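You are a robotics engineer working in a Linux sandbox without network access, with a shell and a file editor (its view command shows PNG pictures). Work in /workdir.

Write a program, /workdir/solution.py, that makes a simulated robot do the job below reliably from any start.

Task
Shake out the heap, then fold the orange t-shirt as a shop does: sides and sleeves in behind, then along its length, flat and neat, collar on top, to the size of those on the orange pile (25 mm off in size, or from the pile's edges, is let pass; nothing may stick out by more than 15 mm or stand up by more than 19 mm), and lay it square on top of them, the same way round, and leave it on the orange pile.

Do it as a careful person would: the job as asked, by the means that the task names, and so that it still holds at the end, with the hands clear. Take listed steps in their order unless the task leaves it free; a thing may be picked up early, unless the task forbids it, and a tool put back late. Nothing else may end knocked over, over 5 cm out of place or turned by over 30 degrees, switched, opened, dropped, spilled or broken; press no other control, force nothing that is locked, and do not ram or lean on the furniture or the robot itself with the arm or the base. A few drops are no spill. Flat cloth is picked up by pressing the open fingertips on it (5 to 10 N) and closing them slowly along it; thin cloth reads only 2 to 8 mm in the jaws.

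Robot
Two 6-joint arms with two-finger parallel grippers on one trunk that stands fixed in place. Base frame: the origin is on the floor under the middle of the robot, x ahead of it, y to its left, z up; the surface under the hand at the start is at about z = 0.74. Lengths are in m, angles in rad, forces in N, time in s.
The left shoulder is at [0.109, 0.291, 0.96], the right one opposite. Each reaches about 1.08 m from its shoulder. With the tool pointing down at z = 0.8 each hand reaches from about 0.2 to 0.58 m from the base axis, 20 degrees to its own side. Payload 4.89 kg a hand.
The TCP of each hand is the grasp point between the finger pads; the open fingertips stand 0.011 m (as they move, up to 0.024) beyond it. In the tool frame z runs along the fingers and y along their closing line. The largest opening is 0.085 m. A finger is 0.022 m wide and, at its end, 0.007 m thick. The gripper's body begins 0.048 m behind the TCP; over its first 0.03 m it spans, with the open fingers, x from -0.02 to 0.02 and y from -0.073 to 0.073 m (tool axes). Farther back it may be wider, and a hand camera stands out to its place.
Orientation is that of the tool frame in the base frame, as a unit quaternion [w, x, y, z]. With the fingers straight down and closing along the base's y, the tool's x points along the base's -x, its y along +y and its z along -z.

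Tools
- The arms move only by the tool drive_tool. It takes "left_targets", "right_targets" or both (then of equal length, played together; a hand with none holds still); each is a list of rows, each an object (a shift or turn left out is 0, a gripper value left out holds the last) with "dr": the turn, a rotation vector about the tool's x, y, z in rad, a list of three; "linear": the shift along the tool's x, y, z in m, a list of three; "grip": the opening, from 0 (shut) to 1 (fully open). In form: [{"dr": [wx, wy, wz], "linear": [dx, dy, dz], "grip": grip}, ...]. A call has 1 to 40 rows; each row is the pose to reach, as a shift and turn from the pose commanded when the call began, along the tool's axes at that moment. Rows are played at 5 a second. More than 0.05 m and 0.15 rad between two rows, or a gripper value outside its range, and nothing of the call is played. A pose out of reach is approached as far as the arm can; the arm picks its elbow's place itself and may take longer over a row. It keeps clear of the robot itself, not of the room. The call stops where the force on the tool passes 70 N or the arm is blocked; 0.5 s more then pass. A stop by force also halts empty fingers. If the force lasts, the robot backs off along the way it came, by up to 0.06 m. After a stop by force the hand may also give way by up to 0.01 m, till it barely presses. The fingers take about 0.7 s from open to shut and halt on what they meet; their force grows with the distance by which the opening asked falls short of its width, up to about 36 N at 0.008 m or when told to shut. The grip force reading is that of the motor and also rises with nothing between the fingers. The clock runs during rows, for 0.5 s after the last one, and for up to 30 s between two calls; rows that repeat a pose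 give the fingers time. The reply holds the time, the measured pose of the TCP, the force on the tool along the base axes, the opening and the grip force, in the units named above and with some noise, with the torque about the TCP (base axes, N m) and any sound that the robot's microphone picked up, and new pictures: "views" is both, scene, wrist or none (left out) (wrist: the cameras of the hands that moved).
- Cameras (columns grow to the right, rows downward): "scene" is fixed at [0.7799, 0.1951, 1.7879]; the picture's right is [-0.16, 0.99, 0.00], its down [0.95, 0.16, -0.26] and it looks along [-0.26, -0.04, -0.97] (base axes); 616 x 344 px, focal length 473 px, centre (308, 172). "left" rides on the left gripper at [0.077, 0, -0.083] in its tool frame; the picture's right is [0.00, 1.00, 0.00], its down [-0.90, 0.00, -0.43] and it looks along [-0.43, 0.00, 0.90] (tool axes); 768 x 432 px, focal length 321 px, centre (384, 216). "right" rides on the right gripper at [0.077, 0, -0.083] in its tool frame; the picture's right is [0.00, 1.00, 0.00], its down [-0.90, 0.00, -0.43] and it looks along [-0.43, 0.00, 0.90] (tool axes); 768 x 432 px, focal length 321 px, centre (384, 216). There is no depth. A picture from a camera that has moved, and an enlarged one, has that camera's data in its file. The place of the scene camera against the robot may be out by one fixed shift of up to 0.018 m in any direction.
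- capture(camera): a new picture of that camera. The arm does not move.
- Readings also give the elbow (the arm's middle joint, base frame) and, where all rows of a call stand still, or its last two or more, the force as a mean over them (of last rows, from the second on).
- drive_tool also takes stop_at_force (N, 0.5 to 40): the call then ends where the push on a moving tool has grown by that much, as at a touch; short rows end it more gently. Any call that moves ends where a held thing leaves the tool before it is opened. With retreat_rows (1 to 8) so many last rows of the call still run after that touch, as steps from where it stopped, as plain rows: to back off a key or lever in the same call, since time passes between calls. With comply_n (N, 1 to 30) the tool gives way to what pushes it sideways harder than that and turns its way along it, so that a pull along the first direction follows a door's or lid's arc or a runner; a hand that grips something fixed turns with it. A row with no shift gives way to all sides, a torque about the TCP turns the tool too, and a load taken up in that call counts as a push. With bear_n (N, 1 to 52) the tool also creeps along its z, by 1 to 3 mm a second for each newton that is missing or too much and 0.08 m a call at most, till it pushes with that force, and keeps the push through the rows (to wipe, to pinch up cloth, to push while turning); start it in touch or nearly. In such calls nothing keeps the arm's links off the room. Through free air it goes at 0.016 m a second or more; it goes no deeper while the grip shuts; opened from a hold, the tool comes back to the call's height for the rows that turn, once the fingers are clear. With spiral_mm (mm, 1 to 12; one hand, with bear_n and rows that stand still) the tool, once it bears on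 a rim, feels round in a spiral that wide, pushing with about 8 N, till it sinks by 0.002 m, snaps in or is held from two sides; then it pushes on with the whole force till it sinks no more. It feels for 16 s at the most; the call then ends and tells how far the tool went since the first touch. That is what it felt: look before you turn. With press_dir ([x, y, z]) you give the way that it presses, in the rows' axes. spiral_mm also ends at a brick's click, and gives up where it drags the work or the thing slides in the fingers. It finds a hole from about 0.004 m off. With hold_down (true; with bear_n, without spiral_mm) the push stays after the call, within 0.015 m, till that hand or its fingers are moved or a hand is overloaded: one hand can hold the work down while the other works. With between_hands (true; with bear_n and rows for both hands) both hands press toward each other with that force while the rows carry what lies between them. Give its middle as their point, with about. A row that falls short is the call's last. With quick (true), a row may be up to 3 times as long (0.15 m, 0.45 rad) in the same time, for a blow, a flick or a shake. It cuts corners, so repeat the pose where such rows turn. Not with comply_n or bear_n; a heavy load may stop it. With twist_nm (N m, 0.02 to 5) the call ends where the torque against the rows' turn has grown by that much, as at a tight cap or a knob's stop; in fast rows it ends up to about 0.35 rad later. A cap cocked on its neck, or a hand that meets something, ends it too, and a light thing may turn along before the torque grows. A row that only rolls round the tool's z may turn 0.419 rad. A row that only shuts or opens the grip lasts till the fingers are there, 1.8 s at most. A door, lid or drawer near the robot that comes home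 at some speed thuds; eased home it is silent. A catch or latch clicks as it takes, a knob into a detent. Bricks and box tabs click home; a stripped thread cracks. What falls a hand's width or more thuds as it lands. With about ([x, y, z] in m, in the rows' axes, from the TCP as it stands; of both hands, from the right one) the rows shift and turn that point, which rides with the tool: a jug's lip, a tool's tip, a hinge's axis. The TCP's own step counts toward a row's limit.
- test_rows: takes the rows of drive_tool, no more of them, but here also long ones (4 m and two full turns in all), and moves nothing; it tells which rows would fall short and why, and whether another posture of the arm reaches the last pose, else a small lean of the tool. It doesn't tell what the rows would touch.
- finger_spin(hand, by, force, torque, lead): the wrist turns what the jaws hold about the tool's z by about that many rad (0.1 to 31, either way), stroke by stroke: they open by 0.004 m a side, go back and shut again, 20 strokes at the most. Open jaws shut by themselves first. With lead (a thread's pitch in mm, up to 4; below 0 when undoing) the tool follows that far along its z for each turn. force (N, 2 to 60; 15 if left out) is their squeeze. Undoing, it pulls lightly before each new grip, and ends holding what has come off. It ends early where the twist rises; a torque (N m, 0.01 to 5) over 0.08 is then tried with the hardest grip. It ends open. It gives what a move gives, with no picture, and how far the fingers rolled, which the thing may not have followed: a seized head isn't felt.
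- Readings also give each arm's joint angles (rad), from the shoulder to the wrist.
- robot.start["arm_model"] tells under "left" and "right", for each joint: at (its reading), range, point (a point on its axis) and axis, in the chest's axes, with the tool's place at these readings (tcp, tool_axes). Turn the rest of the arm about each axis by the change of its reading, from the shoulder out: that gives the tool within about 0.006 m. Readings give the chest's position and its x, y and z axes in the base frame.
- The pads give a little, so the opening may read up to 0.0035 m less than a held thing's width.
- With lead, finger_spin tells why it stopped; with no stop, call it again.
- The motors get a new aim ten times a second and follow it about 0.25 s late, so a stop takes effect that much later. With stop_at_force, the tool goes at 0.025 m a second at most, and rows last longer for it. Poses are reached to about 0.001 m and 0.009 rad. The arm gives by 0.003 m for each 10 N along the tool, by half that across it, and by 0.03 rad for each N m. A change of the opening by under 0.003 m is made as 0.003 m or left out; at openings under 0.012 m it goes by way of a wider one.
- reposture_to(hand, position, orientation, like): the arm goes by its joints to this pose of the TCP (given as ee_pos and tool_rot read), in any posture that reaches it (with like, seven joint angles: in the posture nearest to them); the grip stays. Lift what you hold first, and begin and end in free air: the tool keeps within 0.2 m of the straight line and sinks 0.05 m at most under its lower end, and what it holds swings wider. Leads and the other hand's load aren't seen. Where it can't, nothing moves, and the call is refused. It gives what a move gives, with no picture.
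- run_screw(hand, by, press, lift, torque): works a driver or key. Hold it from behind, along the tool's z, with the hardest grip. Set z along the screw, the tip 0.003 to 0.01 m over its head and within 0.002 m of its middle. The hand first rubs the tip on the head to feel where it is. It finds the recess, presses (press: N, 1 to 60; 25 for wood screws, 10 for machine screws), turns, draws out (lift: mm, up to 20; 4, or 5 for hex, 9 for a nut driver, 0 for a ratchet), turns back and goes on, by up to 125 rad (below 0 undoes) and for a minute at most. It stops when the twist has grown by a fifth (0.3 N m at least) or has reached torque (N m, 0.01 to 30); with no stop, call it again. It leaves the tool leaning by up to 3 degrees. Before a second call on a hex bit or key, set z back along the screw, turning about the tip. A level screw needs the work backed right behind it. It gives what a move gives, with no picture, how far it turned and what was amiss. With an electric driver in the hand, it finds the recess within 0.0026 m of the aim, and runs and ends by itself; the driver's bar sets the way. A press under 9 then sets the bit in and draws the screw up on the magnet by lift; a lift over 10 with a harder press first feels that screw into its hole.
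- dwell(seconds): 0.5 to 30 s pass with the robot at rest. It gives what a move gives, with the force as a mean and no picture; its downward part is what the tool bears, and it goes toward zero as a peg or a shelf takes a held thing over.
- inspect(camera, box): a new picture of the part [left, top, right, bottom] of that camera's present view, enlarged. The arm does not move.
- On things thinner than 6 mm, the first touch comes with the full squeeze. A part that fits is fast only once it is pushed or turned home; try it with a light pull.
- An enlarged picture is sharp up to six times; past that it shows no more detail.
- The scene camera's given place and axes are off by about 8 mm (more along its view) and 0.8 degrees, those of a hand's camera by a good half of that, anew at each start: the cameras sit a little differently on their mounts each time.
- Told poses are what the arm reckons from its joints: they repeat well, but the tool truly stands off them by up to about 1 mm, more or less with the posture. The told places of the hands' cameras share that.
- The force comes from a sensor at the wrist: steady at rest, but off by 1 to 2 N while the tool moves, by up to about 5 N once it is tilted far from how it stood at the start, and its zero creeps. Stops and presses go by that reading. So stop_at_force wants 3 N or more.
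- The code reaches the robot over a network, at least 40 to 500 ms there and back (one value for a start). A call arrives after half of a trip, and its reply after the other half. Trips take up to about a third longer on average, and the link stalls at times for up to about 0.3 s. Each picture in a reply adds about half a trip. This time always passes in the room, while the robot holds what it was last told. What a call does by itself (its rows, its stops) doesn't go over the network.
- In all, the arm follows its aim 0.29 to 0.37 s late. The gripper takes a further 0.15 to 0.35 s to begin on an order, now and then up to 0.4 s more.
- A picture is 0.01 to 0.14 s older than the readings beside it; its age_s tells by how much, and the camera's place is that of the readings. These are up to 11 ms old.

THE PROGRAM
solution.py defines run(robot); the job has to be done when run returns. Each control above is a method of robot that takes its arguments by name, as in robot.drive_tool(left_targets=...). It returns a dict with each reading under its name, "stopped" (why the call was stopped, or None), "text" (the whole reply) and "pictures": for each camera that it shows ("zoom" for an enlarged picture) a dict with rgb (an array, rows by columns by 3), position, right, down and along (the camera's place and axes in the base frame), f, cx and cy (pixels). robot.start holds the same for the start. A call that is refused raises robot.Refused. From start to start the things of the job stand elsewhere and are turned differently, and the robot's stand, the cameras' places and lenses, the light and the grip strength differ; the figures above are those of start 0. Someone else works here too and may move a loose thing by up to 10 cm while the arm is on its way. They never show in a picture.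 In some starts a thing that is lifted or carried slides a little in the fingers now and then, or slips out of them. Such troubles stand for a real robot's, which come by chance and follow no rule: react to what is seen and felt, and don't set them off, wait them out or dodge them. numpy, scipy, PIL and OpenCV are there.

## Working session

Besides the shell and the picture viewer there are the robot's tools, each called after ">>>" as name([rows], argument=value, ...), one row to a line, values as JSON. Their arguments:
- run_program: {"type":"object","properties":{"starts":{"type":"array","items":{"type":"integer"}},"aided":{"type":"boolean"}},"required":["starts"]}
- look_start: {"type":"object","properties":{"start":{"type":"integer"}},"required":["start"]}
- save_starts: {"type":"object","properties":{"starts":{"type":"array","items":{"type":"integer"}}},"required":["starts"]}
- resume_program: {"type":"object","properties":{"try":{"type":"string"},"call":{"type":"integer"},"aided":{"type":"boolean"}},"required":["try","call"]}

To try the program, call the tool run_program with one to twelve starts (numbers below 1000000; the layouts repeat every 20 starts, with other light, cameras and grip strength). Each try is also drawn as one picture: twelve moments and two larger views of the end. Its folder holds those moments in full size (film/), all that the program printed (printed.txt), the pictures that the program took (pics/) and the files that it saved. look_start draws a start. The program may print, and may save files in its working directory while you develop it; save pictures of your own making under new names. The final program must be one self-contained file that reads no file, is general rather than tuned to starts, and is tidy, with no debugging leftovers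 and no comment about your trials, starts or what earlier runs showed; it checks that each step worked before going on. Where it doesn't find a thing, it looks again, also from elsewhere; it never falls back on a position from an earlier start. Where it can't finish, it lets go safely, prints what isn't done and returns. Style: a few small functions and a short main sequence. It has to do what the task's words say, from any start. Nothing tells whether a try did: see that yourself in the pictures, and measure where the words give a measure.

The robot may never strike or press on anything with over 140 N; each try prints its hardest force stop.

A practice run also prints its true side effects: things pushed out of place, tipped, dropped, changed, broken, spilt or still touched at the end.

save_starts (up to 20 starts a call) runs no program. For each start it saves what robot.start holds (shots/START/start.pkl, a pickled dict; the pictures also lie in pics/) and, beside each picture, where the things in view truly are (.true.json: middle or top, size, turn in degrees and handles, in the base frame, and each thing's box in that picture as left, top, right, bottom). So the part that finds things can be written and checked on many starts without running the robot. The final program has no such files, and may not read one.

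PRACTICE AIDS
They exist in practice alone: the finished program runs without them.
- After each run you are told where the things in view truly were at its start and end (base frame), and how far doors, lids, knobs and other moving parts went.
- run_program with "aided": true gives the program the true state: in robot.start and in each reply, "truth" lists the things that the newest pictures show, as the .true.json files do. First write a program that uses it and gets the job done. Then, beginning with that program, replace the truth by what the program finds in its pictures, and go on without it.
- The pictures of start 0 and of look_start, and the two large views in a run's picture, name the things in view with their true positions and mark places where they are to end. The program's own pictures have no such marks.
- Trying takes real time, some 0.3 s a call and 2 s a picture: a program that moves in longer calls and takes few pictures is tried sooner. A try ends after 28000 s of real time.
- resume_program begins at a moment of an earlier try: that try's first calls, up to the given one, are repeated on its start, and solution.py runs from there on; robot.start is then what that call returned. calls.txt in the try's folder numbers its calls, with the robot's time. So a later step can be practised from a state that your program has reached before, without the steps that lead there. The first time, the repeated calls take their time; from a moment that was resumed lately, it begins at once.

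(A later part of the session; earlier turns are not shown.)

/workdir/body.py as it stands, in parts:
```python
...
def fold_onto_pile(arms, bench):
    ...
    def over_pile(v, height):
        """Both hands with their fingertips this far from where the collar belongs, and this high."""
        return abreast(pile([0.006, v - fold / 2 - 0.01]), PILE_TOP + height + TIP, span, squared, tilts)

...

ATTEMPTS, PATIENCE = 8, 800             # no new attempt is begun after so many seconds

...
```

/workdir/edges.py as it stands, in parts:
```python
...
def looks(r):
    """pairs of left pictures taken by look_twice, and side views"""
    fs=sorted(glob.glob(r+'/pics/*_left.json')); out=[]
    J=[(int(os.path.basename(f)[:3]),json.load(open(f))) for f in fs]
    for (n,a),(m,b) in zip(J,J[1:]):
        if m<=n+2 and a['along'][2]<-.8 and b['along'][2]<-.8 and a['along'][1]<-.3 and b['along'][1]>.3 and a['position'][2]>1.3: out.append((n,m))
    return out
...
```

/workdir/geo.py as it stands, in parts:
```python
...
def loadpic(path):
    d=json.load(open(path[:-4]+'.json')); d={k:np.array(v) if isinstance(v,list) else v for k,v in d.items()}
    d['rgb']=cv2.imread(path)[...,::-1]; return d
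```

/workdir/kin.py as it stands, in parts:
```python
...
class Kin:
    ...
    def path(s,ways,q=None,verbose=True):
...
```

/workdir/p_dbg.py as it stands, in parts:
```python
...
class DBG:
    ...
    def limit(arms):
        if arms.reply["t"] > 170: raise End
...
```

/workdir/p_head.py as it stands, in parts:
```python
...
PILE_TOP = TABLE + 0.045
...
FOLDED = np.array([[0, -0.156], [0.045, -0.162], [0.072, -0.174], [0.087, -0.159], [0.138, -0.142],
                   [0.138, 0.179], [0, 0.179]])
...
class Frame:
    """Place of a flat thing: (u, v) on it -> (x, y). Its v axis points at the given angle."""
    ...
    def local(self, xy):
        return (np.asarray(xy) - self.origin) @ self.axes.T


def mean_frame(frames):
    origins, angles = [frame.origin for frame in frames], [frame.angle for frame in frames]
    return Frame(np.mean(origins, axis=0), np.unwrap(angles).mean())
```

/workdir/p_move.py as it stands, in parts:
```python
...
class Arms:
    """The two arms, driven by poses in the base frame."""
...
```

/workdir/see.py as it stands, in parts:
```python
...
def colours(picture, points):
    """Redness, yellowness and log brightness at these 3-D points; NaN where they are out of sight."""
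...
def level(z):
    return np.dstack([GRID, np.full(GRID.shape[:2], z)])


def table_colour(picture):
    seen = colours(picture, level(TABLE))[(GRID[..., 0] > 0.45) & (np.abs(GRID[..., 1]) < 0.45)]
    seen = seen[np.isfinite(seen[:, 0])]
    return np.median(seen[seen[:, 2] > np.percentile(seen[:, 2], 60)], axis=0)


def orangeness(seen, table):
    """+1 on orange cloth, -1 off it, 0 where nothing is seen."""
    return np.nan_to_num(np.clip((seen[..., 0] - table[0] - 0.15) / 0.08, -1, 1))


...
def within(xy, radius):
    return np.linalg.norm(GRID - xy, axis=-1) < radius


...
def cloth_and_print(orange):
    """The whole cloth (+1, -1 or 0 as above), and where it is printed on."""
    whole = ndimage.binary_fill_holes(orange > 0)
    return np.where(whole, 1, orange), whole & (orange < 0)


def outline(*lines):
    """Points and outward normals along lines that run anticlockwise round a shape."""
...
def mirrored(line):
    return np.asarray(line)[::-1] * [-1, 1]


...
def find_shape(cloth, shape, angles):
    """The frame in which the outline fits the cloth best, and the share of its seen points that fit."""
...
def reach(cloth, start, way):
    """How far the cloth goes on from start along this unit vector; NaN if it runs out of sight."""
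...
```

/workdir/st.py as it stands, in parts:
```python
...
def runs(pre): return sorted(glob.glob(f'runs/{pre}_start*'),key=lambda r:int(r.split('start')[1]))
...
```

View /workdir/v/a.png

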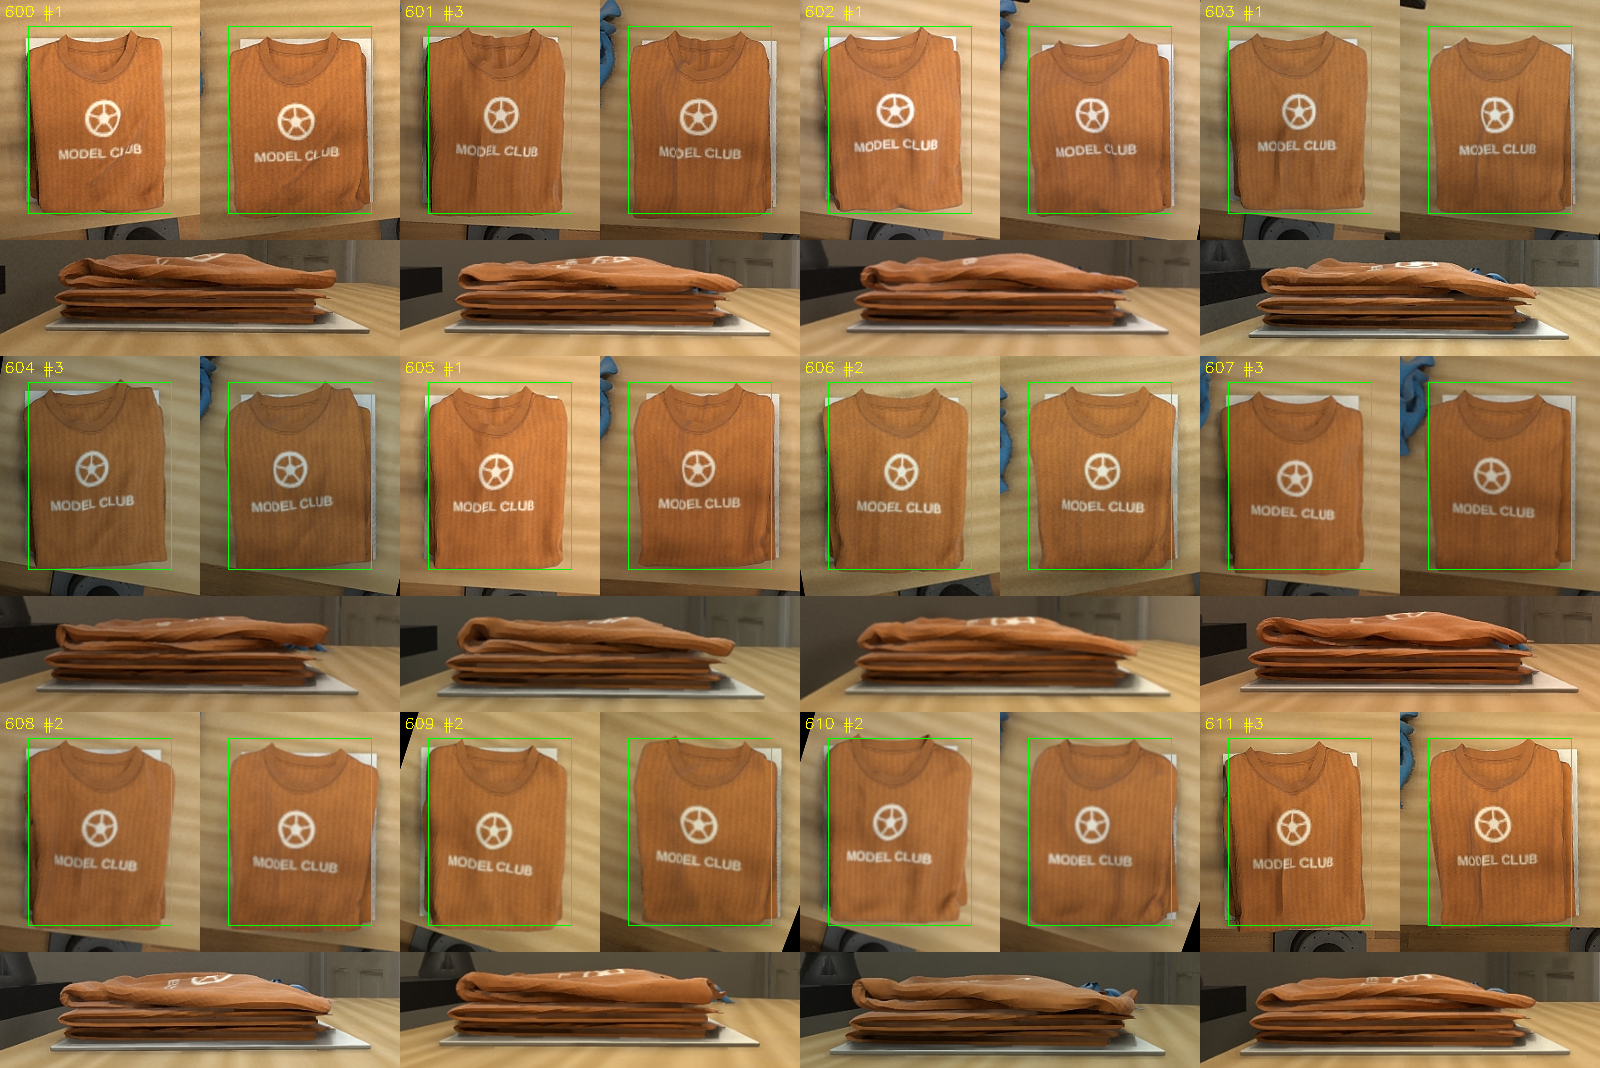

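```bash
cd /workdir && sed -n 344,533p solution.py; ls; ls tries 2>/dev/null | tail -30
```

```text
        slide = {hand: way * (0.5 if toward is None else np.sign(way[:2] @ toward)) for hand, way in slide.items()}
        rises = 0.6 * advance * (1 - (1 - np.r_[0, shut[:-1]]) ** 2)
        arms.play([{hand: (arms.at(hand) + share * slide[hand] + [0, 0, rise], arms.tool(hand)) for hand in spots}
                   for share, rise in zip(shut, rises)], dict.fromkeys(spots, opening * (1 - shut)), bear_n=7)
        with suppress(Trouble):             # a miss shows in the fingers
            arms.move(*[arms.shifted(spots, [0, 0, z]) for z in (0.001, 0.002, 0.003, 0.006, 0.015)],
                      grips=dict.fromkeys(spots, 0), rest=1)
        # Try again wider, further from the shirt's edge, and after what was gathered.
        spots = {hand: (xy + 0.09 * (middle - xy) + arms.holds(hand) * slide[hand][:2] / 2, tool)
                 for hand, (xy, tool) in spots.items() if arms.thickness(hand) < thickness}
        opening = min(1, opening + 0.15)
        if not spots:
            return
    if not all(map(arms.holds, spots)):
        raise Trouble("the cloth could not be pinched up")


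def tauten(arms, step=0.012):
    """Draw the hands apart until the cloth between them just begins to pull."""
    way, pulls = unit(arms.at(LEFT) - arms.at(RIGHT)), []
    for widening in (0, step, step, step, step):
        arms.carry({hand: (arms.at(hand) + SIDE[hand] * way * widening / 2, arms.tool(hand)) for hand in HANDS}, rest=3)
        pulls.append(np.subtract(arms.reply["right_mean force"], arms.reply["left_mean force"]) @ way / 2)
        if pulls[-1] - min(pulls) > 1.0:
            break


def let_go(arms, hands, onward=(0, 0)):
    """Open the fingers and draw them off upward, brushing the pinched ridge over on the way."""
    path = [(0, 0)] * 4 + [(0.02, 0.01), (0.045, 0.025), (0.045, 0.1)]
    arms.move(*[arms.shifted(hands, np.r_[np.multiply(onward, ahead), up]) for ahead, up in path],
              grips=dict.fromkeys(hands, 0.35))


def put_down(arms, hand, xy):
    """Lower what this hand holds onto the table and let go, with the other hand out of the way."""
    other = OTHER[hand]
    arms.move({hand: (np.r_[xy, TABLE + 0.12], aim(outward_angle(hand, xy), 0.3)),
               other: (np.r_[MIDDLE + [0, SIDE[other] * 0.4], 1.15], inward(other))}, pace=BRISK)
    let_go(arms, [hand])


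def single_hold(arms):
    """The one hand that keeps hold of the shirt, if any."""
    if all(map(arms.holds, HANDS)):
        let_go(arms, [LEFT])
    return next((hand for hand in HANDS if arms.holds(hand)), None)


# ---------------------------------------------------------------- the work place

class Bench:
    """What the hands' cameras know of the table, the pile and the shirt."""

    def __init__(self, arms):
        self.arms, self.stacked = arms, False
        pictures = self.look_down({LEFT: (0.6, 0.42), RIGHT: (0.62, -0.48)})
        self.table = {hand: table_colour(picture) for hand, picture in pictures.items()}
        seen = colours(pictures[RIGHT], level(TABLE))
        wood = (np.abs(seen - self.table[RIGHT]) < [0.1, 0.15, 0.5]).all(-1)
        x, y = GRID[:, 0, 0], GRID[0, :, 1]
        self.near = x[np.argmax(wood[:, (y > -0.48) & (y < -0.3)].mean(1) > 0.5)]
        self.right = y[np.argmax(wood[(x > 0.45) & (x < 0.95)].mean(0) > 0.5)]
        self.pile = self.find_pile()

    def look_down(self, places, turn=0.0):
        self.arms.move({hand: (np.r_[xy, 1.25], inward(hand, SIDE[hand] * turn)) for hand, xy in places.items()},
                       pace=FREE, grips=dict.fromkeys(places, 1), rest=2, views="wrist")
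        return {hand: self.arms.reply["pictures"].get(hand) or self.arms.picture(hand) for hand in places}

    def look_twice(self, places):
        """Pictures from two opposite sides, between which the errors of the cameras' mounts cancel."""
        looks = [self.look_down({hand: np.add(xy, [0, SIDE[hand] * aside]) for hand, xy in places.items()}, turn)
                 for aside, turn in ((0.08, 0), (-0.08, np.pi - 0.05))]
        self.arms.move({hand: (np.r_[xy, 1.25], inward(hand)) for hand, xy in places.items()}, pace=FREE)
        return {hand: [look[hand] for look in looks] for hand in places}

    def pile_in(self, pictures, around, radius, least):
        """The pile's frame has its origin in the middle, and v runs from the collar to the fold."""
        frames = []
        for picture in pictures:
            cloth, _ = cloth_and_print(orangeness(colours(picture, level(PILE_TOP - 0.005)), self.table[LEFT]))
            frame, share = find_shape(cloth * within(around, radius + 0.26), outline(FOLDED, mirrored(FOLDED)),
                                      np.radians(np.arange(140, 221, 4)))
            if share < least or np.linalg.norm(frame.origin - around) > radius:
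                raise Trouble("the orange pile is not seen")
            frames.append(frame)
        return mean_frame(frames)

    def find_pile(self):
        for place in ((0.6, 0.4), (0.62, 0.2), (0.7, 0.55)):
            with suppress(Trouble):
                rough = self.pile_in(self.look_down({LEFT: place}).values(), place, 0.35, 0.55).origin
                return self.pile_in(self.look_twice({LEFT: rough})[LEFT], rough, 0.05, 0.55)
        raise Trouble("the orange pile is not seen")

    def follow_pile(self, pictures):
        """Take the pile's new place if it has plainly moved; the old one was measured with no shirt lying on it."""
        with suppress(Trouble):
            now, ends = self.pile_in(pictures, self.pile.origin, 0.13, 0.5), [[0, -0.15], [0, 0.15]]
            if np.linalg.norm(now(ends) - self.pile(ends), axis=1).max() > 0.03:
                self.pile = now

    def pile_edge(self, x):
        """y of the right edge of the pile's board, taken on to this x."""
        corner = self.pile([-WIDTH / 2 - 0.015, 0])
        return corner[1] + (x - corner[0]) * np.tan(self.pile.angle)

    def on_pile(self, xy, margin):
        return (np.abs(self.pile.local(xy)) < [WIDTH / 2 + margin, LENGTH / 2 + margin]).all(-1)

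    def ground(self, xy, margin=0.008):
        return PILE_TOP if self.on_pile(xy, margin) else TABLE

    def room(self):
        """Where to fold: x of the near fold and y of the collar. If room is short, the hem goes well onto the pile."""
        x = self.near + 0.1
        y = min(self.pile_edge(x), self.pile_edge(x + WIDTH)) - HEM_CORNER[1] + 0.003
        if y > self.right - 0.03:
            return x, min(y, self.right + 0.02)
        x = self.pile([0.02 - WIDTH / 2, 0.075 - LENGTH / 2])[0] - WIDTH
        return x, max(self.pile_edge(0.6) - 0.555, self.pile_edge(x + WIDTH) - 0.555, self.right + 0.01)

    def chart(self, pictures):
        """The shirt on the free table as seen from above, each place from the nearest camera."""
        orange, nearest = np.zeros(GRID.shape[:2]), np.full(GRID.shape[:2], np.inf)
        for hand, picture in pictures.items():
            seen = orangeness(colours(picture, level(TABLE + 0.005)), self.table[hand])
            away = np.where(seen != 0, np.linalg.norm(GRID - picture["position"][:2], axis=-1), np.inf)
            orange, nearest = np.where(away < nearest, seen, orange), np.minimum(away, nearest)
        orange[(GRID[..., 0] < self.near + 0.006) | (GRID[..., 1] < self.right + 0.004) | self.on_pile(GRID, 0.025)] = 0
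        return cloth_and_print(orange)

    def survey(self):
        """The cloth, and the frame of a shirt that should lie face up with its collar to the right."""
        cloth, white = self.chart(self.look_down({LEFT: (0.62, 0.09), RIGHT: (0.62, -0.46)}))
        shirt = find_front(white)
        if abs(shirt.angle - np.pi / 2) > 0.5:
            raise Trouble("the shirt lies askew")
        return cloth, shirt


# ---------------------------------------------------------------- shaking out

def find_heap(bench):
    """A spot in the thick of the shirt, and where the top of a heap that shows there really is."""
    for place in ((0.62, -0.48), (0.62, -0.15), (0.8, -0.35)):
        picture = bench.look_down({LEFT: (0.6, 0.35), RIGHT: place})[RIGHT]
        depth = CELL * ndimage.distance_transform_edt(bench.chart({RIGHT: picture})[0] > 0)
        if depth.max() > 0.02:
            spot = GRID[largest(depth > 0.6 * depth.max())].mean(0)
            if value_at(depth, [spot]) < 0.015:
                spot = GRID[np.unravel_index(depth.argmax(), depth.shape)]
            return spot, spot + 0.07 * (picture["position"][:2] - spot)
    raise Trouble("the shirt is not seen")


def pick_up(arms, bench):
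    """Take the shirt with the right hand: from the pile, by the top of the heap, or pinched where it lies flat."""
    if bench.stacked:
        bench.look_down({LEFT: (0.45, 0.65), RIGHT: MIDDLE})
        pinch(arms, bench, {RIGHT: (bench.pile.origin, inward(RIGHT))})
        bench.stacked = False
        return
    spot, top = find_heap(bench)
    floor = bench.ground(top)
    arms.move({RIGHT: pose(RIGHT, top, floor + 0.2, aim(0.8))}, pace=FREE, grips={RIGHT: 0.7})
    arms.move({RIGHT: pose(RIGHT, top, floor + 0.07, aim(0.8))}, rest=1)
    arms.move(*[arms.shifted([RIGHT], [0, 0, 0.001 * i]) for i in range(8)], grips={RIGHT: 0})
    if not arms.holds(RIGHT):
        pinch(arms, bench, {RIGHT: (find_heap(bench)[0], aim(0.8))})


def hang_up(arms, bench, hand, height):
    """Let the shirt hang from one hand alone, and return its lowest point as the other hand sees it."""
    other, side, outward = OTHER[hand], SIDE[hand], outward_angle(hand, MIDDLE)
    top = pose(hand, MIDDLE, height, aim(outward, 1.57 if height > 1.5 else 1.05))
    eye = np.r_[0.5, MIDDLE[1] - side * 0.36, 1.02], aim(side * 1.41, 1.08)
    if arms.holds(other):
        aside = np.r_[MIDDLE - [0, side * 0.33], 1.15], aim(side * 1.0, 0.7)
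        arms.carry({hand: (np.r_[MIDDLE + [0, side * 0.07], 1.25], aim(outward, 0.8)), other: aside},
                   hands=[hand], pace=BRISK)
        stations = [{other: aside}] * 3
    else:
        z = min(arms.at(hand)[2] + 0.18, 1.25)
        stations = [{hand: pose(hand, arms.at(hand), z, arms.tool(hand))},
                    {hand: pose(hand, MIDDLE, max(z, 1.1), aim(outward, 0.6)),
                     other: (eye[0] + [0, -side * 0.05, 0.15], inward(other))}]
    arms.carry(*stations, {hand: top, other: eye}, hands=[hand], pace=BRISK, grips={other: 1}, rest=3)
    picture = arms.picture(other)
body.py
build.sh
cal.py
chk.py
chk2.py
clean.py
clean_020.py
clear.py
diags.py
e1.py
e2.py
e3.py
e_pinch.py
edges.py
fin.py
fin2.py
fin3.py
flap.py
flare.py
gaps.py
geo.py
hangw.py
hem.py
holds.py
keep_009.py
keep_013.py
keep_014.py
keep_015.py
keep_018.py
keep_019.py
kin.py
lib0.py
meas.py
mk.py
mock.py
mock2.py
montage.py
old_head_013.py
old_move_013.py
old_see_013.py
old_steps_013.py
own.py
p_dbg.py
p_head.py
p_move.py
p_see.py
p_steps.py
passes.py
pics
pilechk.py
runs
see.py
seq.py
shots
solution.py
st.py
start0
strips.py
summ.py
surv.py
t1.py
t2.py
t3.py
t4.py
t5.py
t6.py
t7.py
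t8.py
t9.py
tags.py
tips.py
top.py
v
variants.txt
weak.py
```

```bash
cd /workdir && cat chk2.py && cat edges.py && ls runs && ls -la --time-style=full-iso runs/* | head -80
```

```text
# replay check_pile on saved pictures
import sys
from edges import *
def side_pic(r,after):
    for f in sorted(glob.glob(r+'/pics/*_right.json')):
        n=int(os.path.basename(f)[:3]); j=json.load(open(f))
        if n>after and j['position'][2]<1.0: return loadpic(f[:-5]+'.png')
out=[]
P.DBG.note=staticmethod(lambda *a: out.append(a) if a[0]=='check' else None)
for pre in sys.argv[1:]:
  for r in runs(pre):
    s=r.split('start')[1]
    L=lambda n,h='left':loadpic(f'{r}/pics/{n:03d}_{h}.png')
    tb=table_colour(L(1)); LK=looks(r)
    th=json.load(open(f'shots/{int(s)%20}/pics/000_scene.true.json'))['things']
    B=Frame(th[0]['top'][:2],np.radians(th[0]['yaw']+270))
    def cl(n,z): return cloth_and_print(orangeness(colours(L(n),level(z)),tb))
    pile=mean_frame([find_shape(cl(n,.78)[0]*within(B.origin,.31),outline(FOLDED,mirrored(FOLDED)),B.angle+np.radians(np.arange(-6,7,2)))[0] for n in LK[0]])
    for pair in LK[1:]:
        if os.path.exists(f'{r}/pics/{pair[0]:03d}_right.png'): continue
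        b=Bench.__new__(Bench); b.pile=pile; b.table={LEFT:tb,RIGHT:table_colour(L(1,'right'))}; b.look_twice=lambda p:{LEFT:[L(n) for n in pair]}
        a=type('A',(),{'move':lambda *a,**k:None,'reply':{'pictures':{RIGHT:side_pic(r,pair[1])}}})()
        out.clear()
        try: check_pile(a,b); res='ok'
        except Trouble as t: res=str(t)
        with np.printoptions(precision=0,suppress=True): print(pre,s,pair,*[round(float(x),3) if np.ndim(x)==0 else x for x in (out[0][1:] if out else [])],res)
import sys
from tags import *
import body as P
from body import *
P.DBG=type('D',(),{'note':staticmethod(lambda *a:None),'save':staticmethod(lambda *a:None)})
def looks(r):
    """pairs of left pictures taken by look_twice, and side views"""
    fs=sorted(glob.glob(r+'/pics/*_left.json')); out=[]
    J=[(int(os.path.basename(f)[:3]),json.load(open(f))) for f in fs]
    for (n,a),(m,b) in zip(J,J[1:]):
        if m<=n+2 and a['along'][2]<-.8 and b['along'][2]<-.8 and a['along'][1]<-.3 and b['along'][1]>.3 and a['position'][2]>1.3: out.append((n,m))
    return out
if __name__=='__main__':
  rows=[]
  for pre in sys.argv[1:]:
    for r in runs(pre):
      s=r.split('start')[1]
      th=json.load(open(f'shots/{int(s)%20}/pics/000_scene.true.json'))['things']
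      B=Frame(th[0]['top'][:2],np.radians(th[0]['yaw']+270))
      L=lambda n,h='left':loadpic(f'{r}/pics/{n:03d}_{h}.png')
      tb=table_colour(L(1)); LK=looks(r)
      def cl(n,z): return cloth_and_print(orangeness(colours(L(n),level(z)),tb))
      F=[find_shape(cl(n,.78)[0]*within(B.origin,.31),outline(FOLDED,mirrored(FOLDED)),B.angle+np.radians(np.arange(-6,7,2)))[0] for n in LK[0]]
      for pair in LK[1:]:
        if os.path.exists(f'{r}/pics/{pair[0]:03d}_right.png'): continue
        # F[k] is where the top pile shirt (u -3, v +5, +0.8 deg from the board) appears in look k
        c=[cl(n,.80) for n in pair]; VS=[-.13,-.1,-.05,0,.08,.15]
        far=[reach(c[0][0],F[0]([0,v]),F[0].axes[0])-.003 for v in VS]; near=[reach(c[1][0],F[1]([0,v]),-F[1].axes[0])+.003 for v in VS]
        ends=[np.mean([[reach(c[k][0],F[k]([u,0]),sg*F[k].axes[1])+sg*.005 for u in us] for k in (0,1)],0) for sg,us in ((-1,(-.072,0,.072)),(1,(-.1,0,.1)))]
        I=lambda x:np.int32(1000*np.nan_to_num(x)).tolist()
        print(pre,s,'near',I(near),'far',I(far),'collar',I(ends[0]),'fold',I(ends[1])); rows.append([near,far])
  print(np.round(1000*np.nanmean(rows,0)),np.round(1000*np.nanstd(rows,0)))
002_start0
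003_start0
003_start1
003_start11
003_start13
003_start2
003_start4
003_start7
003_start9
004_start0
004_start1
004_start10
004_start11
004_start13
004_start16
004_start2
004_start3
004_start4
004_start5
004_start7
004_start9
005_start11
005_start13
005_start15
005_start16
005_start17
005_start24
005_start27
005_start31
005_start36
005_start37
005_start4
005_start7
006_start11
006_start13
006_start15
006_start16
006_start17
006_start24
006_start27
006_start31
006_start33
006_start4
006_start44
006_start7
008_start20
008_start21
008_start22
008_start23
008_start24
008_start27
008_start31
008_start33
008_start35
008_start36
008_start37
008_start39
009_start11
009_start15
009_start16
009_start17
009_start20
009_start23
009_start27
009_start31
009_start35
009_start36
009_start37
009_start7
010_start31
011_start11
012_start16
012_start35
012_start47
012_start51
012_start55
012_start56
012_start57
012_start67
012_start71
012_start75
012_start76
012_start77
013_start0
013_start1
013_start12
013_start15
013_start16
013_start17
013_start2
013_start3
013_start4
013_start5
013_start7
013_start8
014_start102
014_start103
014_start105
014_start106
014_start108
014_start109
014_start110
014_start111
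014_start112
014_start113
014_start115
014_start118
015_start200
015_start201
015_start203
015_start204
015_start206
015_start208
015_start209
015_start210
015_start213
015_start214
015_start218
015_start219
016_start307
016_start311
016_start315
016_start316
016_start317
016_start327
016_start331
016_start335
016_start336
016_start337
016_start347
016_start355
017_start7
018_start407
018_start411
018_start415
018_start416
018_start417
018_start427
018_start431
018_start435
018_start436
018_start437
018_start447
018_start455
019_start507
019_start511
019_start515
019_start516
019_start517
019_start527
019_start531
019_start535
019_start536
019_start537
019_start547
019_start556
020_start600
020_start601
020_start602
020_start603
020_start604
020_start605
020_start606
020_start607
020_start608
020_start609
020_start610
020_start611
runs/002_start0:
total 1016
drwxr-xr-x   4 agent agent    4096 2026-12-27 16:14:45.891737684 +0000 .
drwxr-xr-x 170 agent agent    4096 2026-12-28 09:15:42.993976582 +0000 ..
-rw-r--r--   1 agent agent      98 1970-01-01 00:00:00.000000000 +0000 calls.txt
drwxr-xr-x   2 agent agent    4096 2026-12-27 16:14:45.875737684 +0000 film
-rw-r--r--   1 agent agent 1000479 1970-01-01 00:00:00.000000000 +0000 film.png
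drwxr-xr-x   2 agent agent    4096 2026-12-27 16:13:38.554569926 +0000 pics
-rw-r--r--   1 agent agent    5485 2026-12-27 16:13:38.579735224 +0000 printed.txt
-rw-r--r--   1 agent agent    4493 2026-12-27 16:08:37.041141087 +0000 solution.py

runs/003_start0:
total 988
drwxr-xr-x   4 agent agent   4096 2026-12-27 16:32:22.443776301 +0000 .
drwxr-xr-x 170 agent agent   4096 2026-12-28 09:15:42.993976582 +0000 ..
-rw-r--r--   1 agent agent     94 1970-01-01 00:00:00.000000000 +0000 calls.txt
drwxr-xr-x   2 agent agent   4096 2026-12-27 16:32:22.435776300 +0000 film
-rw-r--r--   1 agent agent 973658 1970-01-01 00:00:00.000000000 +0000 film.png
drwxr-xr-x   2 agent agent   4096 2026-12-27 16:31:37.769115330 +0000 pics
-rw-r--r--   1 agent agent   3651 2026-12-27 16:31:37.827774670 +0000 printed.txt
-rw-r--r--   1 agent agent   9709 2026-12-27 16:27:18.687695372 +0000 solution.py

runs/003_start1:
total 964
drwxr-xr-x   4 agent agent   4096 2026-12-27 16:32:42.299777026 +0000 .
drwxr-xr-x 170 agent agent   4096 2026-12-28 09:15:42.993976582 +0000 ..
-rw-r--r--   1 agent agent     95 1970-01-01 00:00:00.000000000 +0000 calls.txt
drwxr-xr-x   2 agent agent   4096 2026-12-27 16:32:42.291777026 +0000 film
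-rw-r--r--   1 agent agent 946801 1970-01-01 00:00:00.000000000 +0000 film.png
drwxr-xr-x   2 agent agent   4096 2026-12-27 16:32:04.009186576 +0000 pics
-rw-r--r--   1 agent agent   3654 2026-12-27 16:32:04.039775628 +0000 printed.txt
-rw-r--r--   1 agent agent   9709 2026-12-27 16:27:18.436040817 +0000 solution.py

runs/003_start11:
total 920
drwxr-xr-x   4 agent agent   4096 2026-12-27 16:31:44.431774911 +0000 .
drwxr-xr-x 170 agent agent   4096 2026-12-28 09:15:42.993976582 +0000 ..
-rw-r--r--   1 agent agent     94 1970-01-01 00:00:00.000000000 +0000 calls.txt
drwxr-xr-x   2 agent agent   4096 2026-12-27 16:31:44.423774911 +0000 film
-rw-r--r--   1 agent agent 903648 1970-01-01 00:00:00.000000000 +0000 film.png
drwxr-xr-x   2 agent agent   4096 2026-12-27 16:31:02.662811542 +0000 pics
-rw-r--r--   1 agent agent   3644 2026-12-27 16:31:02.691773386 +0000 printed.txt
-rw-r--r--   1 agent agent   9709 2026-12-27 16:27:18.496779483 +0000 solution.py

runs/003_start13:
total 1052
drwxr-xr-x   4 agent agent    4096 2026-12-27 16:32:41.827777009 +0000 .
drwxr-xr-x 170 agent agent    4096 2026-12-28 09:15:42.993976582 +0000 ..
-rw-r--r--   1 agent agent      95 1970-01-01 00:00:00.000000000 +0000 calls.txt
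drwxr-xr-x   2 agent agent    4096 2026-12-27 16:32:41.811777008 +0000 film
-rw-r--r--   1 agent agent 1039577 1970-01-01 00:00:00.000000000 +0000 film.png
drwxr-xr-x   2 agent agent    4096 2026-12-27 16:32:12.502983619 +0000 pics
-rw-r--r--   1 agent agent    3654 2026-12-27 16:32:12.519775938 +0000 printed.txt
-rw-r--r--   1 agent agent    9709 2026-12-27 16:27:18.989014684 +0000 solution.py

runs/003_start2:
total 1024
drwxr-xr-x   4 agent agent    4096 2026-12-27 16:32:58.847777631 +0000 .
drwxr-xr-x 170 agent agent    4096 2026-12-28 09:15:42.993976582 +0000 ..
-rw-r--r--   1 agent agent      94 1970-01-01 00:00:00.000000000 +0000 calls.txt
drwxr-xr-x   2 agent agent    4096 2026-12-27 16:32:58.839777631 +0000 film
-rw-r--r--   1 agent agent 1010109 1970-01-01 00:00:00.000000000 +0000 film.png
drwxr-xr-x   2 agent agent    4096 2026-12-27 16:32:27.250327720 +0000 pics
-rw-r--r--   1 agent agent    3640 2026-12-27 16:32:27.275776477 +0000 printed.txt
-rw-r--r--   1 agent agent    9709 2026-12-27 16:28:05.012487281 +0000 solution.py

runs/003_start4:
total 980
drwxr-xr-x   4 agent agent   4096 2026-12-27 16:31:51.435775167 +0000 .
drwxr-xr-x 170 agent agent   4096 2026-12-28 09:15:42.993976582 +0000 ..
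-rw-r--r--   1 agent agent     94 1970-01-01 00:00:00.000000000 +0000 calls.txt
drwxr-xr-x   2 agent agent   4096 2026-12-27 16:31:51.423775167 +0000 film
-rw-r--r--   1 agent agent 964742 1970-01-01 00:00:00.000000000 +0000 film.png
drwxr-xr-x   2 agent agent   4096 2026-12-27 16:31:01.487614362 +0000 pics
-rw-r--r--   1 agent agent   3641 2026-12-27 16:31:01.543773344 +0000 printed.txt
-rw-r--r--   1 agent agent   9709 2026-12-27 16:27:17.047221450 +0000 solution.py

runs/003_start7:
total 1000
drwxr-xr-x   4 agent agent   4096 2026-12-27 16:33:03.039777784 +0000 .
```

```bash
cd /workdir && time python chk2.py 020; time python edges.py 020
```

```text
020 600 (274, 275) [2. 4.] -3.185 [144 144 145 145] 0.131 0.834 ok
020 601 (181, 182) [ 6. -5.] 6.18 [152 154 157 157] 0.137 0.829 the shirt sticks out over the pile's edge
020 601 (339, 340) [ 2. -4.] 1.387 [155 155 155 155] 0.143 0.826 the shirt sticks out over the pile's edge
020 601 (511, 512) [ 2. -7.] 2.681 [146 147 147 148] 0.132 0.83 ok
020 602 (179, 180) [ 12. -13.] -0.419 [149 149 150 150] 0.141 0.836 ok
020 603 (220, 221) [  7. -13.] -0.042 [145 145 146 147] 0.138 0.829 ok
020 604 (138, 139) [ 20. -11.] -2.506 [144 144 145 145] 0.103 0.83 the shirt does not lie flat
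020 604 (296, 297) [17. -7.] -2.844 [145 145 146 146] 0.107 0.825 the shirt does not lie flat
020 604 (447, 448) [20. -8.] -3.608 [151 152 152 153] 0.138 0.822 ok
020 605 (152, 153) [12. -9.] -0.011 [142 142 143 143] 0.133 0.825 ok
020 606 (225, 226) [ 10. -13.] 1.784 [153 153 154 155] 0.144 0.828 the shirt sticks out over the pile's edge
020 606 (363, 364) [ 2. -8.] 2.962 [152 152 153 153] 0.145 0.824 ok
020 607 (112, 113) [ 6. 11.] 6.922 [154 157 158 159] 0.13 0.829 the shirt sticks out over the pile's edge
020 607 (235, 236) [12. -6.] 2.559 [141 141 141 142] 0.116 0.833 the shirt does not lie flat
020 607 (408, 410) [17.  3.] 4.824 [155 156 156 157] 0.144 0.828 the shirt sticks out over the pile's edge
020 608 (147, 148) [ -2. -10.] 2.299 [159 159 160 160] 0.146 0.821 the shirt sticks out over the pile's edge
020 608 (268, 269) [ 8. -7.] 4.996 [150 150 150 151] 0.139 0.824 ok
020 609 (200, 201) [ 20. -12.] 5.894 [157 158 158 159] 0.146 0.827 the shirt sticks out over the pile's edge
020 609 (413, 414) [13. -5.] 8.51 [144 145 145 145] 0.143 0.825 the shirt does not lie square on the pile
020 610 (138, 139) [26. -5.] -2.876 [149 150 150 151] 0.127 0.827 the shirt does not lie square on the pile
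020 610 (287, 288) [ 20. -14.] 2.724 [145 147 148 148] 0.138 0.821 ok
020 611 (112, 113) [-1.  4.] 9.64 [152 153 153 153] 0.134 0.819 the shirt does not lie square on the pile
020 611 (231, 232) [ 20. -11.] 0.69 [156 156 157 158] 0.14 0.818 the shirt sticks out over the pile's edge
020 611 (351, 352) [ 17. -13.] 0.311 [149 150 150 151] 0.134 0.819 ok
020 600 near [135, 136, 136, 136, 137, 139] far [144, 144, 140, 139, 140, 138] collar [173, 155, 168] fold [184, 189, 195]
020 601 near [150, 149, 141, 141, 140, 140] far [143, 145, 154, 147, 142, 139] collar [176, 169, 182] fold [189, 194, 190]
020 601 near [145, 143, 139, 137, 138, 140] far [147, 0, 155, 152, 143, 141] collar [182, 167, 182] fold [191, 194, 191]
020 601 near [137, 138, 137, 137, 138, 139] far [142, 143, 146, 143, 143, 141] collar [180, 167, 176] fold [191, 194, 194]
020 602 near [138, 140, 139, 139, 138, 138] far [150, 152, 146, 143, 137, 131] collar [169, 160, 163] fold [183, 183, 184]
020 603 near [141, 140, 139, 140, 141, 143] far [143, 140, 148, 145, 135, 125] collar [170, 162, 169] fold [180, 182, 181]
020 604 near [141, 142, 141, 141, 140, 139] far [144, 140, 137, 138, 140, 138] collar [177, 175, 182] fold [181, 189, 184]
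020 604 near [141, 142, 141, 141, 139, 139] far [144, 143, 141, 143, 141, 138] collar [178, 180, 176] fold [182, 186, 184]
020 604 near [141, 142, 141, 141, 140, 139] far [152, 149, 146, 142, 141, 138] collar [174, 166, 163] fold [179, 188, 190]
020 605 near [140, 140, 138, 139, 137, 137] far [137, 139, 140, 140, 139, 135] collar [174, 160, 178] fold [182, 188, 185]
020 606 near [137, 137, 136, 137, 137, 139] far [154, 152, 142, 138, 139, 138] collar [182, 165, 177] fold [185, 191, 190]
020 606 near [145, 142, 137, 136, 137, 139] far [153, 151, 143, 143, 141, 138] collar [176, 162, 177] fold [189, 193, 190]
020 607 near [140, 141, 140, 140, 139, 139] far [147, 147, 149, 157, 141, 131] collar [156, 147, 165] fold [188, 196, 0]
020 607 near [140, 141, 140, 140, 139, 139] far [137, 138, 136, 136, 139, 132] collar [161, 152, 173] fold [188, 192, 190]
020 607 near [140, 141, 140, 140, 139, 139] far [157, 156, 151, 144, 139, 135] collar [158, 150, 168] fold [188, 195, 192]
020 608 near [167, 165, 158, 150, 141, 141] far [142, 142, 152, 152, 142, 139] collar [177, 171, 184] fold [195, 187, 190]
020 608 near [156, 157, 149, 142, 140, 141] far [145, 142, 146, 142, 142, 139] collar [172, 161, 181] fold [196, 198, 192]
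020 609 near [143, 143, 142, 142, 140, 140] far [157, 154, 148, 140, 143, 139] collar [0, 169, 179] fold [189, 188, 192]
020 609 near [143, 144, 142, 142, 141, 141] far [137, 138, 146, 144, 143, 139] collar [171, 167, 187] fold [194, 195, 190]
020 610 near [140, 141, 140, 140, 139, 139] far [152, 154, 149, 142, 139, 131] collar [162, 158, 159] fold [180, 188, 193]
020 610 near [153, 153, 146, 143, 148, 150] far [144, 143, 139, 140, 140, 136] collar [0, 180, 189] fold [184, 188, 184]
020 611 near [159, 159, 150, 142, 140, 140] far [145, 143, 150, 150, 142, 139] collar [167, 168, 173] fold [0, 0, 0]
020 611 near [141, 141, 139, 140, 140, 140] far [158, 151, 145, 139, 142, 139] collar [172, 166, 176] fold [190, 0, 0]
020 611 near [140, 141, 139, 140, 140, 141] far [143, 142, 151, 147, 142, 141] collar [175, 168, 174] fold [186, 189, 0]
[[144. 144. 141. 140. 140. 140.]
 [147. 146. 146. 144. 141. 137.]] [[8. 7. 5. 3. 2. 2.]
 [6. 5. 5. 5. 2. 4.]]
real	0m8.855s
user	0m7.511s
sys	0m1.262s

real	0m4.599s
user	0m4.035s
sys	0m0.799s
```

```bash
cd /workdir && for r in runs/018_* runs/019_* runs/020_*; do a=$(stat -c %Y $r/solution.py); b=$(stat -c %Y $r/printed.txt); c=$(stat -c %Y $r/film); echo "$r begin $(date -d @$a +%T) end $(date -d @$b +%T) film $(date -d @$c +%T) min $(( (b-a)/60 )) last: $(tail -1 $r/calls.txt | cut -c1-60)"; done; cat p_dbg.py; cat build.sh; grep -n '#D$' body.py | head -60
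```

```text
runs/018_start407 begin 06:59:17 end 07:51:09 film 07:51:50 min 51 last: 87 234.3 s drive_tool
runs/018_start411 begin 06:58:36 end 07:59:30 film 08:00:10 min 60 last: 89 250.3 s drive_tool
runs/018_start415 begin 06:59:20 end 07:49:05 film 07:49:49 min 49 last: 88 229.4 s drive_tool
runs/018_start416 begin 06:59:19 end 07:48:18 film 07:49:01 min 48 last: 88 240.2 s drive_tool
runs/018_start417 begin 06:58:37 end 07:52:09 film 07:53:04 min 53 last: 91 212.4 s drive_tool
runs/018_start427 begin 06:58:37 end 07:59:55 film 08:00:42 min 61 last: 89 248.6 s drive_tool
runs/018_start431 begin 06:59:19 end 07:46:42 film 07:47:23 min 47 last: 87 208.9 s drive_tool
runs/018_start435 begin 06:58:36 end 07:55:58 film 07:56:43 min 57 last: 88 218.4 s drive_tool
runs/018_start436 begin 06:59:19 end 07:52:54 film 07:53:45 min 53 last: 89 248.4 s drive_tool
runs/018_start437 begin 06:59:19 end 07:51:26 film 07:52:13 min 52 last: 90 246.5 s drive_tool
runs/018_start447 begin 06:58:36 end 07:58:24 film 07:59:09 min 59 last: 89 231.3 s drive_tool
runs/018_start455 begin 06:58:36 end 07:54:51 film 07:55:36 min 56 last: 91 223.6 s drive_tool
runs/019_start507 begin 08:07:33 end 09:04:04 film 09:04:48 min 56 last: 90 224.5 s drive_tool
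runs/019_start511 begin 08:07:34 end 09:07:44 film 09:08:27 min 60 last: 89 222.9 s drive_tool
runs/019_start515 begin 08:08:51 end 09:02:47 film 09:03:32 min 53 last: 89 226.9 s drive_tool
runs/019_start516 begin 08:07:30 end 09:02:28 film 09:03:11 min 54 last: 88 208.9 s drive_tool
runs/019_start517 begin 08:07:33 end 09:05:06 film 09:05:49 min 57 last: 88 216.3 s drive_tool
runs/019_start527 begin 08:07:34 end 09:04:42 film 09:05:23 min 57 last: 88 222.3 s drive_tool
runs/019_start531 begin 08:07:33 end 09:03:59 film 09:04:43 min 56 last: 90 215.6 s drive_tool
runs/019_start535 begin 08:08:54 end 09:02:53 film 09:03:38 min 53 last: 92 230.5 s drive_tool
runs/019_start536 begin 08:08:50 end 08:32:45 film 09:01:33 min 23 last: 75 182.6 s drive_tool
runs/019_start537 begin 08:08:51 end 09:03:35 film 09:04:14 min 54 last: 89 222.8 s drive_tool
runs/019_start547 begin 08:08:52 end 09:03:02 film 09:03:47 min 54 last: 89 224.6 s drive_tool
runs/019_start556 begin 08:08:45 end 09:01:01 film 09:01:48 min 52 last: 88 220.5 s drive_tool
runs/020_start600 begin 09:14:58 end 12:18:08 film 12:20:54 min 183 last: 233 666.0 s drive_tool
runs/020_start601 begin 09:15:40 end 13:25:17 film 13:28:33 min 249 last: 458 1128.6 s drive_tool
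runs/020_start602 begin 09:15:42 end 10:46:57 film 10:48:09 min 91 last: 147 353.3 s drive_tool
runs/020_start603 begin 09:15:40 end 11:19:10 film 11:21:10 min 123 last: 183 483.7 s drive_tool
runs/020_start604 begin 09:15:38 end 12:58:36 film 13:01:24 min 222 last: 396 957.3 s drive_tool
runs/020_start605 begin 09:14:58 end 10:37:19 film 10:38:24 min 82 last: 122 336.6 s drive_tool
runs/020_start606 begin 09:14:57 end 12:50:09 film 12:52:39 min 215 last: 315 833.0 s drive_tool
runs/020_start607 begin 09:15:38 end 12:52:56 film 12:55:12 min 217 last: 361 895.8 s drive_tool
runs/020_start608 begin 09:15:42 end 11:30:36 film 11:33:02 min 134 last: 229 547.5 s drive_tool
runs/020_start609 begin 09:14:58 end 13:16:23 film 13:19:10 min 241 last: 364 970.1 s drive_tool
runs/020_start610 begin 09:14:58 end 11:49:36 film 11:52:22 min 154 last: 245 583.1 s drive_tool
runs/020_start611 begin 09:14:57 end 12:28:15 film 12:31:34 min 193 last: 305 752.4 s drive_tool


# ---- development only
import time, traceback
class DBG:
    n, t0, seen = 0, time.time(), {}
    def begin(robot):
        global PATIENCE
        PATIENCE = 100
    def note(*a):
        with open("log.txt", "a") as f, np.printoptions(precision=3, suppress=True): print("#", *[round(float(x), 3) if isinstance(x, float) else x for x in a], file=f)
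    def truth(reply):
        for t in reply.get("truth") or []:
            if t["name"] == "folded orange t-shirt" and t["centre"][2] > 0.765 or t["name"] == "shirt board":
                now = np.r_[t["centre"][:2], t["yaw"] / 300]
                if np.abs(now - DBG.seen.get(t["name"], 9)).max() > 0.002:
                    DBG.seen[t["name"]] = now
                    with open("log.txt", "a") as f: print("      true", t["name"], t["centre"], t["yaw"], file=f)
            if t["name"] == "orange t-shirt":
                with open("log.txt", "a") as f: print("      own", t["own_corners"], "neck", t["neck"], "top", t["top_z"], "corners", t["corners"], file=f)
    def call(arms):
        r = arms.reply
        with open("log.txt", "a") as f:
            print("[%.0f t=%.1f]" % (time.time() - DBG.t0, r["t"]), *["%s %s F%s g%.1f/%.0f" % (h[0], np.round(r[h + "_ee_pos"], 3).tolist(), r[h + "_ft_force"], 1000 * r[h + "_finger_gap"], r[h + "_finger_force"]) for h in HANDS], r["stopped"] or "", "PIC" if r.get("pictures") else "", r["text"][:300] if "short" in r["text"] or "reach" in r["text"] else "", file=f)
        DBG.truth(r)
    def save(cloth):
        DBG.n += 1; cv2.imwrite("chart%02d.png" % DBG.n, np.uint8(128 + 100 * cloth)[::-1, ::-1]); DBG.note("chart", DBG.n)
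    def limit(arms):
        if arms.reply["t"] > 170: raise End
class End(BaseException): pass
_run = run
def run(robot):
    try: _run(robot)
    except End: DBG.note('END')
    except Exception:
        DBG.note(traceback.format_exc()); print(traceback.format_exc()[-200:])
#!/bin/bash
cd /workdir
cat p_head.py p_see.py p_move.py p_steps.py > body.py
( cat body.py; echo "VARIANTS = $(cat variants.txt 2>/dev/null || echo {})"; cat p_dbg.py ) > solution.py
cat p_head.py p_see.py > see.py
190:    DBG.note("side", side, np.int32(1000 * us[seen]).tolist())  #D
286:        DBG.truth(reply)  #D
306:            DBG.call(self)  #D
327:        if options.get("rest") != 3: options.setdefault("views", "both")  #D
354:                      views="wrist",  #D
356:        DBG.note("pinched", {hand: round(1000 * arms.thickness(hand), 1) for hand in spots})  #D
375:    DBG.note("taut", arms.span(), np.round(np.array(pulls) - min(pulls), 1).tolist())  #D
415:        DBG.note("bench", self.near, self.right)  #D
420:        DBG.note("looked")  #D
437:            DBG.note("one pile", frame.origin, np.degrees(frame.angle) - 270, share)  #D
441:        DBG.note("pile", mean_frame(frames).origin, np.degrees(mean_frame(frames).angle) % 360 - 270)  #D
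456:                DBG.note("pile moved")  #D
487:        DBG.save(orange)  #D
494:        DBG.note("front", shirt.origin, np.degrees(shirt.angle))  #D
523:    DBG.note("heap", spot, top)  #D
528:    DBG.note("grabbed")  #D
557:    DBG.note("hang", hand, "length", height - lowest[2])  #D
572:    DBG.note("tip", spot)  #D
589:        DBG.limit(arms)  #D
599:    DBG.note("hanging")  #D
616:    DBG.note("laid")  #D
637:        DBG.note("diag", share, np.degrees(shirt.angle), spread, np.sum(white & within(shirt([0, WHEEL]), 0.06)), shirt(HEM_CORNER))  #D
644:        DBG.limit(arms)  #D
680:    DBG.note("fold line", top, hem, bench.ground(hem))  #D
715:    DBG.note("page up")  #D
717:    DBG.note("page down")  #D
726:    DBG.note("strip", (far - near)([0.07, 0.372, 0.635]), collar, end, np.degrees(angle_of(end - collar)))  #D
736:    DBG.note("strip seen")  #D
748:    DBG.note("packet hangs")  #D
759:    DBG.note("packet laid")  #D
770:    DBG.note("final side")  #D
793:    DBG.note("final")  #D
795:    DBG.note("check", 1000 * pile.local(front([0, LENGTH / 2 + 0.005])), np.degrees(np.arcsin(front.axes[1] @ pile.axes[0])), np.int32(1000 * np.sort(np.nan_to_num(np.mean(sides, axis=0)))[-4:]), np.mean(collars), height)  #D
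820:    DBG.begin(robot)  #D
834:            DBG.note("TROUBLE", repr(trouble))  #D
```

```bash
cd /workdir && cat > shiftfit.py <<'E'
import sys
from edges import *
rows=[]
for pre in sys.argv[1:]:
  for r in runs(pre):
    s=r.split('start')[1]
    L=lambda n,h='left':loadpic(f'{r}/pics/{n:03d}_{h}.png')
    tb=table_colour(L(1)); LK=looks(r)
    th=json.load(open(f'shots/{int(s)%20}/pics/000_scene.true.json'))['things']
    B=Frame(th[0]['top'][:2],np.radians(th[0]['yaw']+270))
    def cl(n,z): return cloth_and_print(orangeness(colours(L(n),level(z)),tb))
    pile=mean_frame([find_shape(cl(n,.78)[0]*within(B.origin,.31),outline(FOLDED,mirrored(FOLDED)),B.angle+np.radians(np.arange(-6,7,2)))[0] for n in LK[0]])
    print(s,'pile vs board',np.round(1000*B.local(pile.origin)),round(np.degrees((pile.angle-B.angle+np.pi)%(2*np.pi)-np.pi),1))
    for pair in LK[1:]:
        if os.path.exists(f'{r}/pics/{pair[0]:03d}_right.png'): continue
        S=np.mean([[[reach(cl(n,PILE_TOP+.022)[0],pile([0,v]),side*pile.axes[0]) for v in np.arange(-.14,.15,.015)] for side in (-1,1)] for n in pair],0)
        m=np.sort(np.nan_to_num(S),1)[:,-2]*1000
        print('   ',pre,s,m.round()); rows.append(m)
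R=np.array(rows)
for d in range(0,11): print(d,'over 153:',int(((R[:,0]+d>153)|(R[:,1]-d>153)).sum()),'over 156:',int(((R[:,0]+d>156)|(R[:,1]-d>156)).sum()),'of',len(R))
E
timeout 200 python shiftfit.py 020
```

```text
600 pile vs board [-1.  4.] 0.8
    020 600 [131. 145.]
601 pile vs board [-1.  7.] 0.7
    020 601 [143. 157.]
    020 601 [138. 155.]
    020 601 [134. 147.]
602 pile vs board [0. 6.] 1.2
    020 602 [131. 150.]
603 pile vs board [-3.  7.] 0.8
    020 603 [136. 147.]
604 pile vs board [-2.  2.] 1.1
    020 604 [133. 145.]
    020 604 [136. 146.]
    020 604 [134. 152.]
605 pile vs board [-5.  5.] 0.8
    020 605 [136. 143.]
606 pile vs board [-5.  7.] 0.8
    020 606 [132. 154.]
    020 606 [138. 153.]
607 pile vs board [-2.  7.] 0.7
    020 607 [134. 158.]
    020 607 [132. 142.]
    020 607 [132. 156.]
608 pile vs board [-3.  9.] 0.5
    020 608 [160. 152.]
    020 608 [150. 150.]
609 pile vs board [-4.  4.] 0.8
    020 609 [138. 158.]
    020 609 [140. 145.]
610 pile vs board [-1.  4.] 0.8
    020 610 [134. 150.]
    020 610 [148. 145.]
611 pile vs board [-3.  8.] 1.6
    020 611 [153. 152.]
    020 611 [132. 158.]
    020 611 [132. 151.]
0 over 153: 8 over 156: 6 of 24
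1 over 153: 9 over 156: 4 of 24
2 over 153: 7 over 156: 3 of 24
3 over 153: 8 over 156: 1 of 24
4 over 153: 6 over 156: 2 of 24
5 over 153: 6 over 156: 2 of 24
6 over 153: 4 over 156: 3 of 24
7 over 153: 4 over 156: 3 of 24
8 over 153: 4 over 156: 4 of 24
9 over 153: 4 over 156: 4 of 24
10 over 153: 5 over 156: 4 of 24
```

```bash
cd /workdir && grep -h '^\[' runs/019_start511/log.txt | sed -n '1p;$p' | cut -c1-60
sed -i 's/pile(\[0.006, v - fold \/ 2 - 0.01\])/pile([0, v - fold \/ 2 - 0.01])/; s/^ATTEMPTS, PATIENCE = 8, 800             #/ATTEMPTS, PATIENCE = 8, 1100            #/' p_steps.py
cat p_head.py p_see.py p_move.py p_steps.py > body.py; grep -v '#D$' body.py > clean_021.py; diff clean_020.py clean_021.py
cat clean_021.py - > test_021.py <<'E'


# ---- development only: one attempt, and an end after 64 minutes of real time
import time
PATIENCE, _began, _play, _run = 60, time.time(), Arms.play, run
class _End(BaseException): pass
def _limited(self, *a, **k):
    if time.time() - _began > 64 * 60: raise _End
    return _play(self, *a, **k)
Arms.play = _limited
def run(robot):
    try: _run(robot)
    except _End: print("Cut short by the test's time limit.")
E
python -c "import test_021, clean_021; print(test_021.PATIENCE, clean_021.PATIENCE)" && cp test_021.py solution.py
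```

```text
[5 t=2.1] l [0.6, 0.42, 1.25] F[-0.3, -0.5, -0.6] g85.3/0 r 
[3609 t=222.9] l [0.55, 0.35, 1.25] F[0.0, -0.4, -0.3] g84.8
724c724
<         return abreast(pile([0.006, v - fold / 2 - 0.01]), PILE_TOP + height + TIP, span, squared, tilts)
---
>         return abreast(pile([0, v - fold / 2 - 0.01]), PILE_TOP + height + TIP, span, squared, tilts)
782c782
< ATTEMPTS, PATIENCE = 8, 800             # no new attempt is begun after so many seconds
---
> ATTEMPTS, PATIENCE = 8, 1100            # no new attempt is begun after so many seconds
60 1100
```

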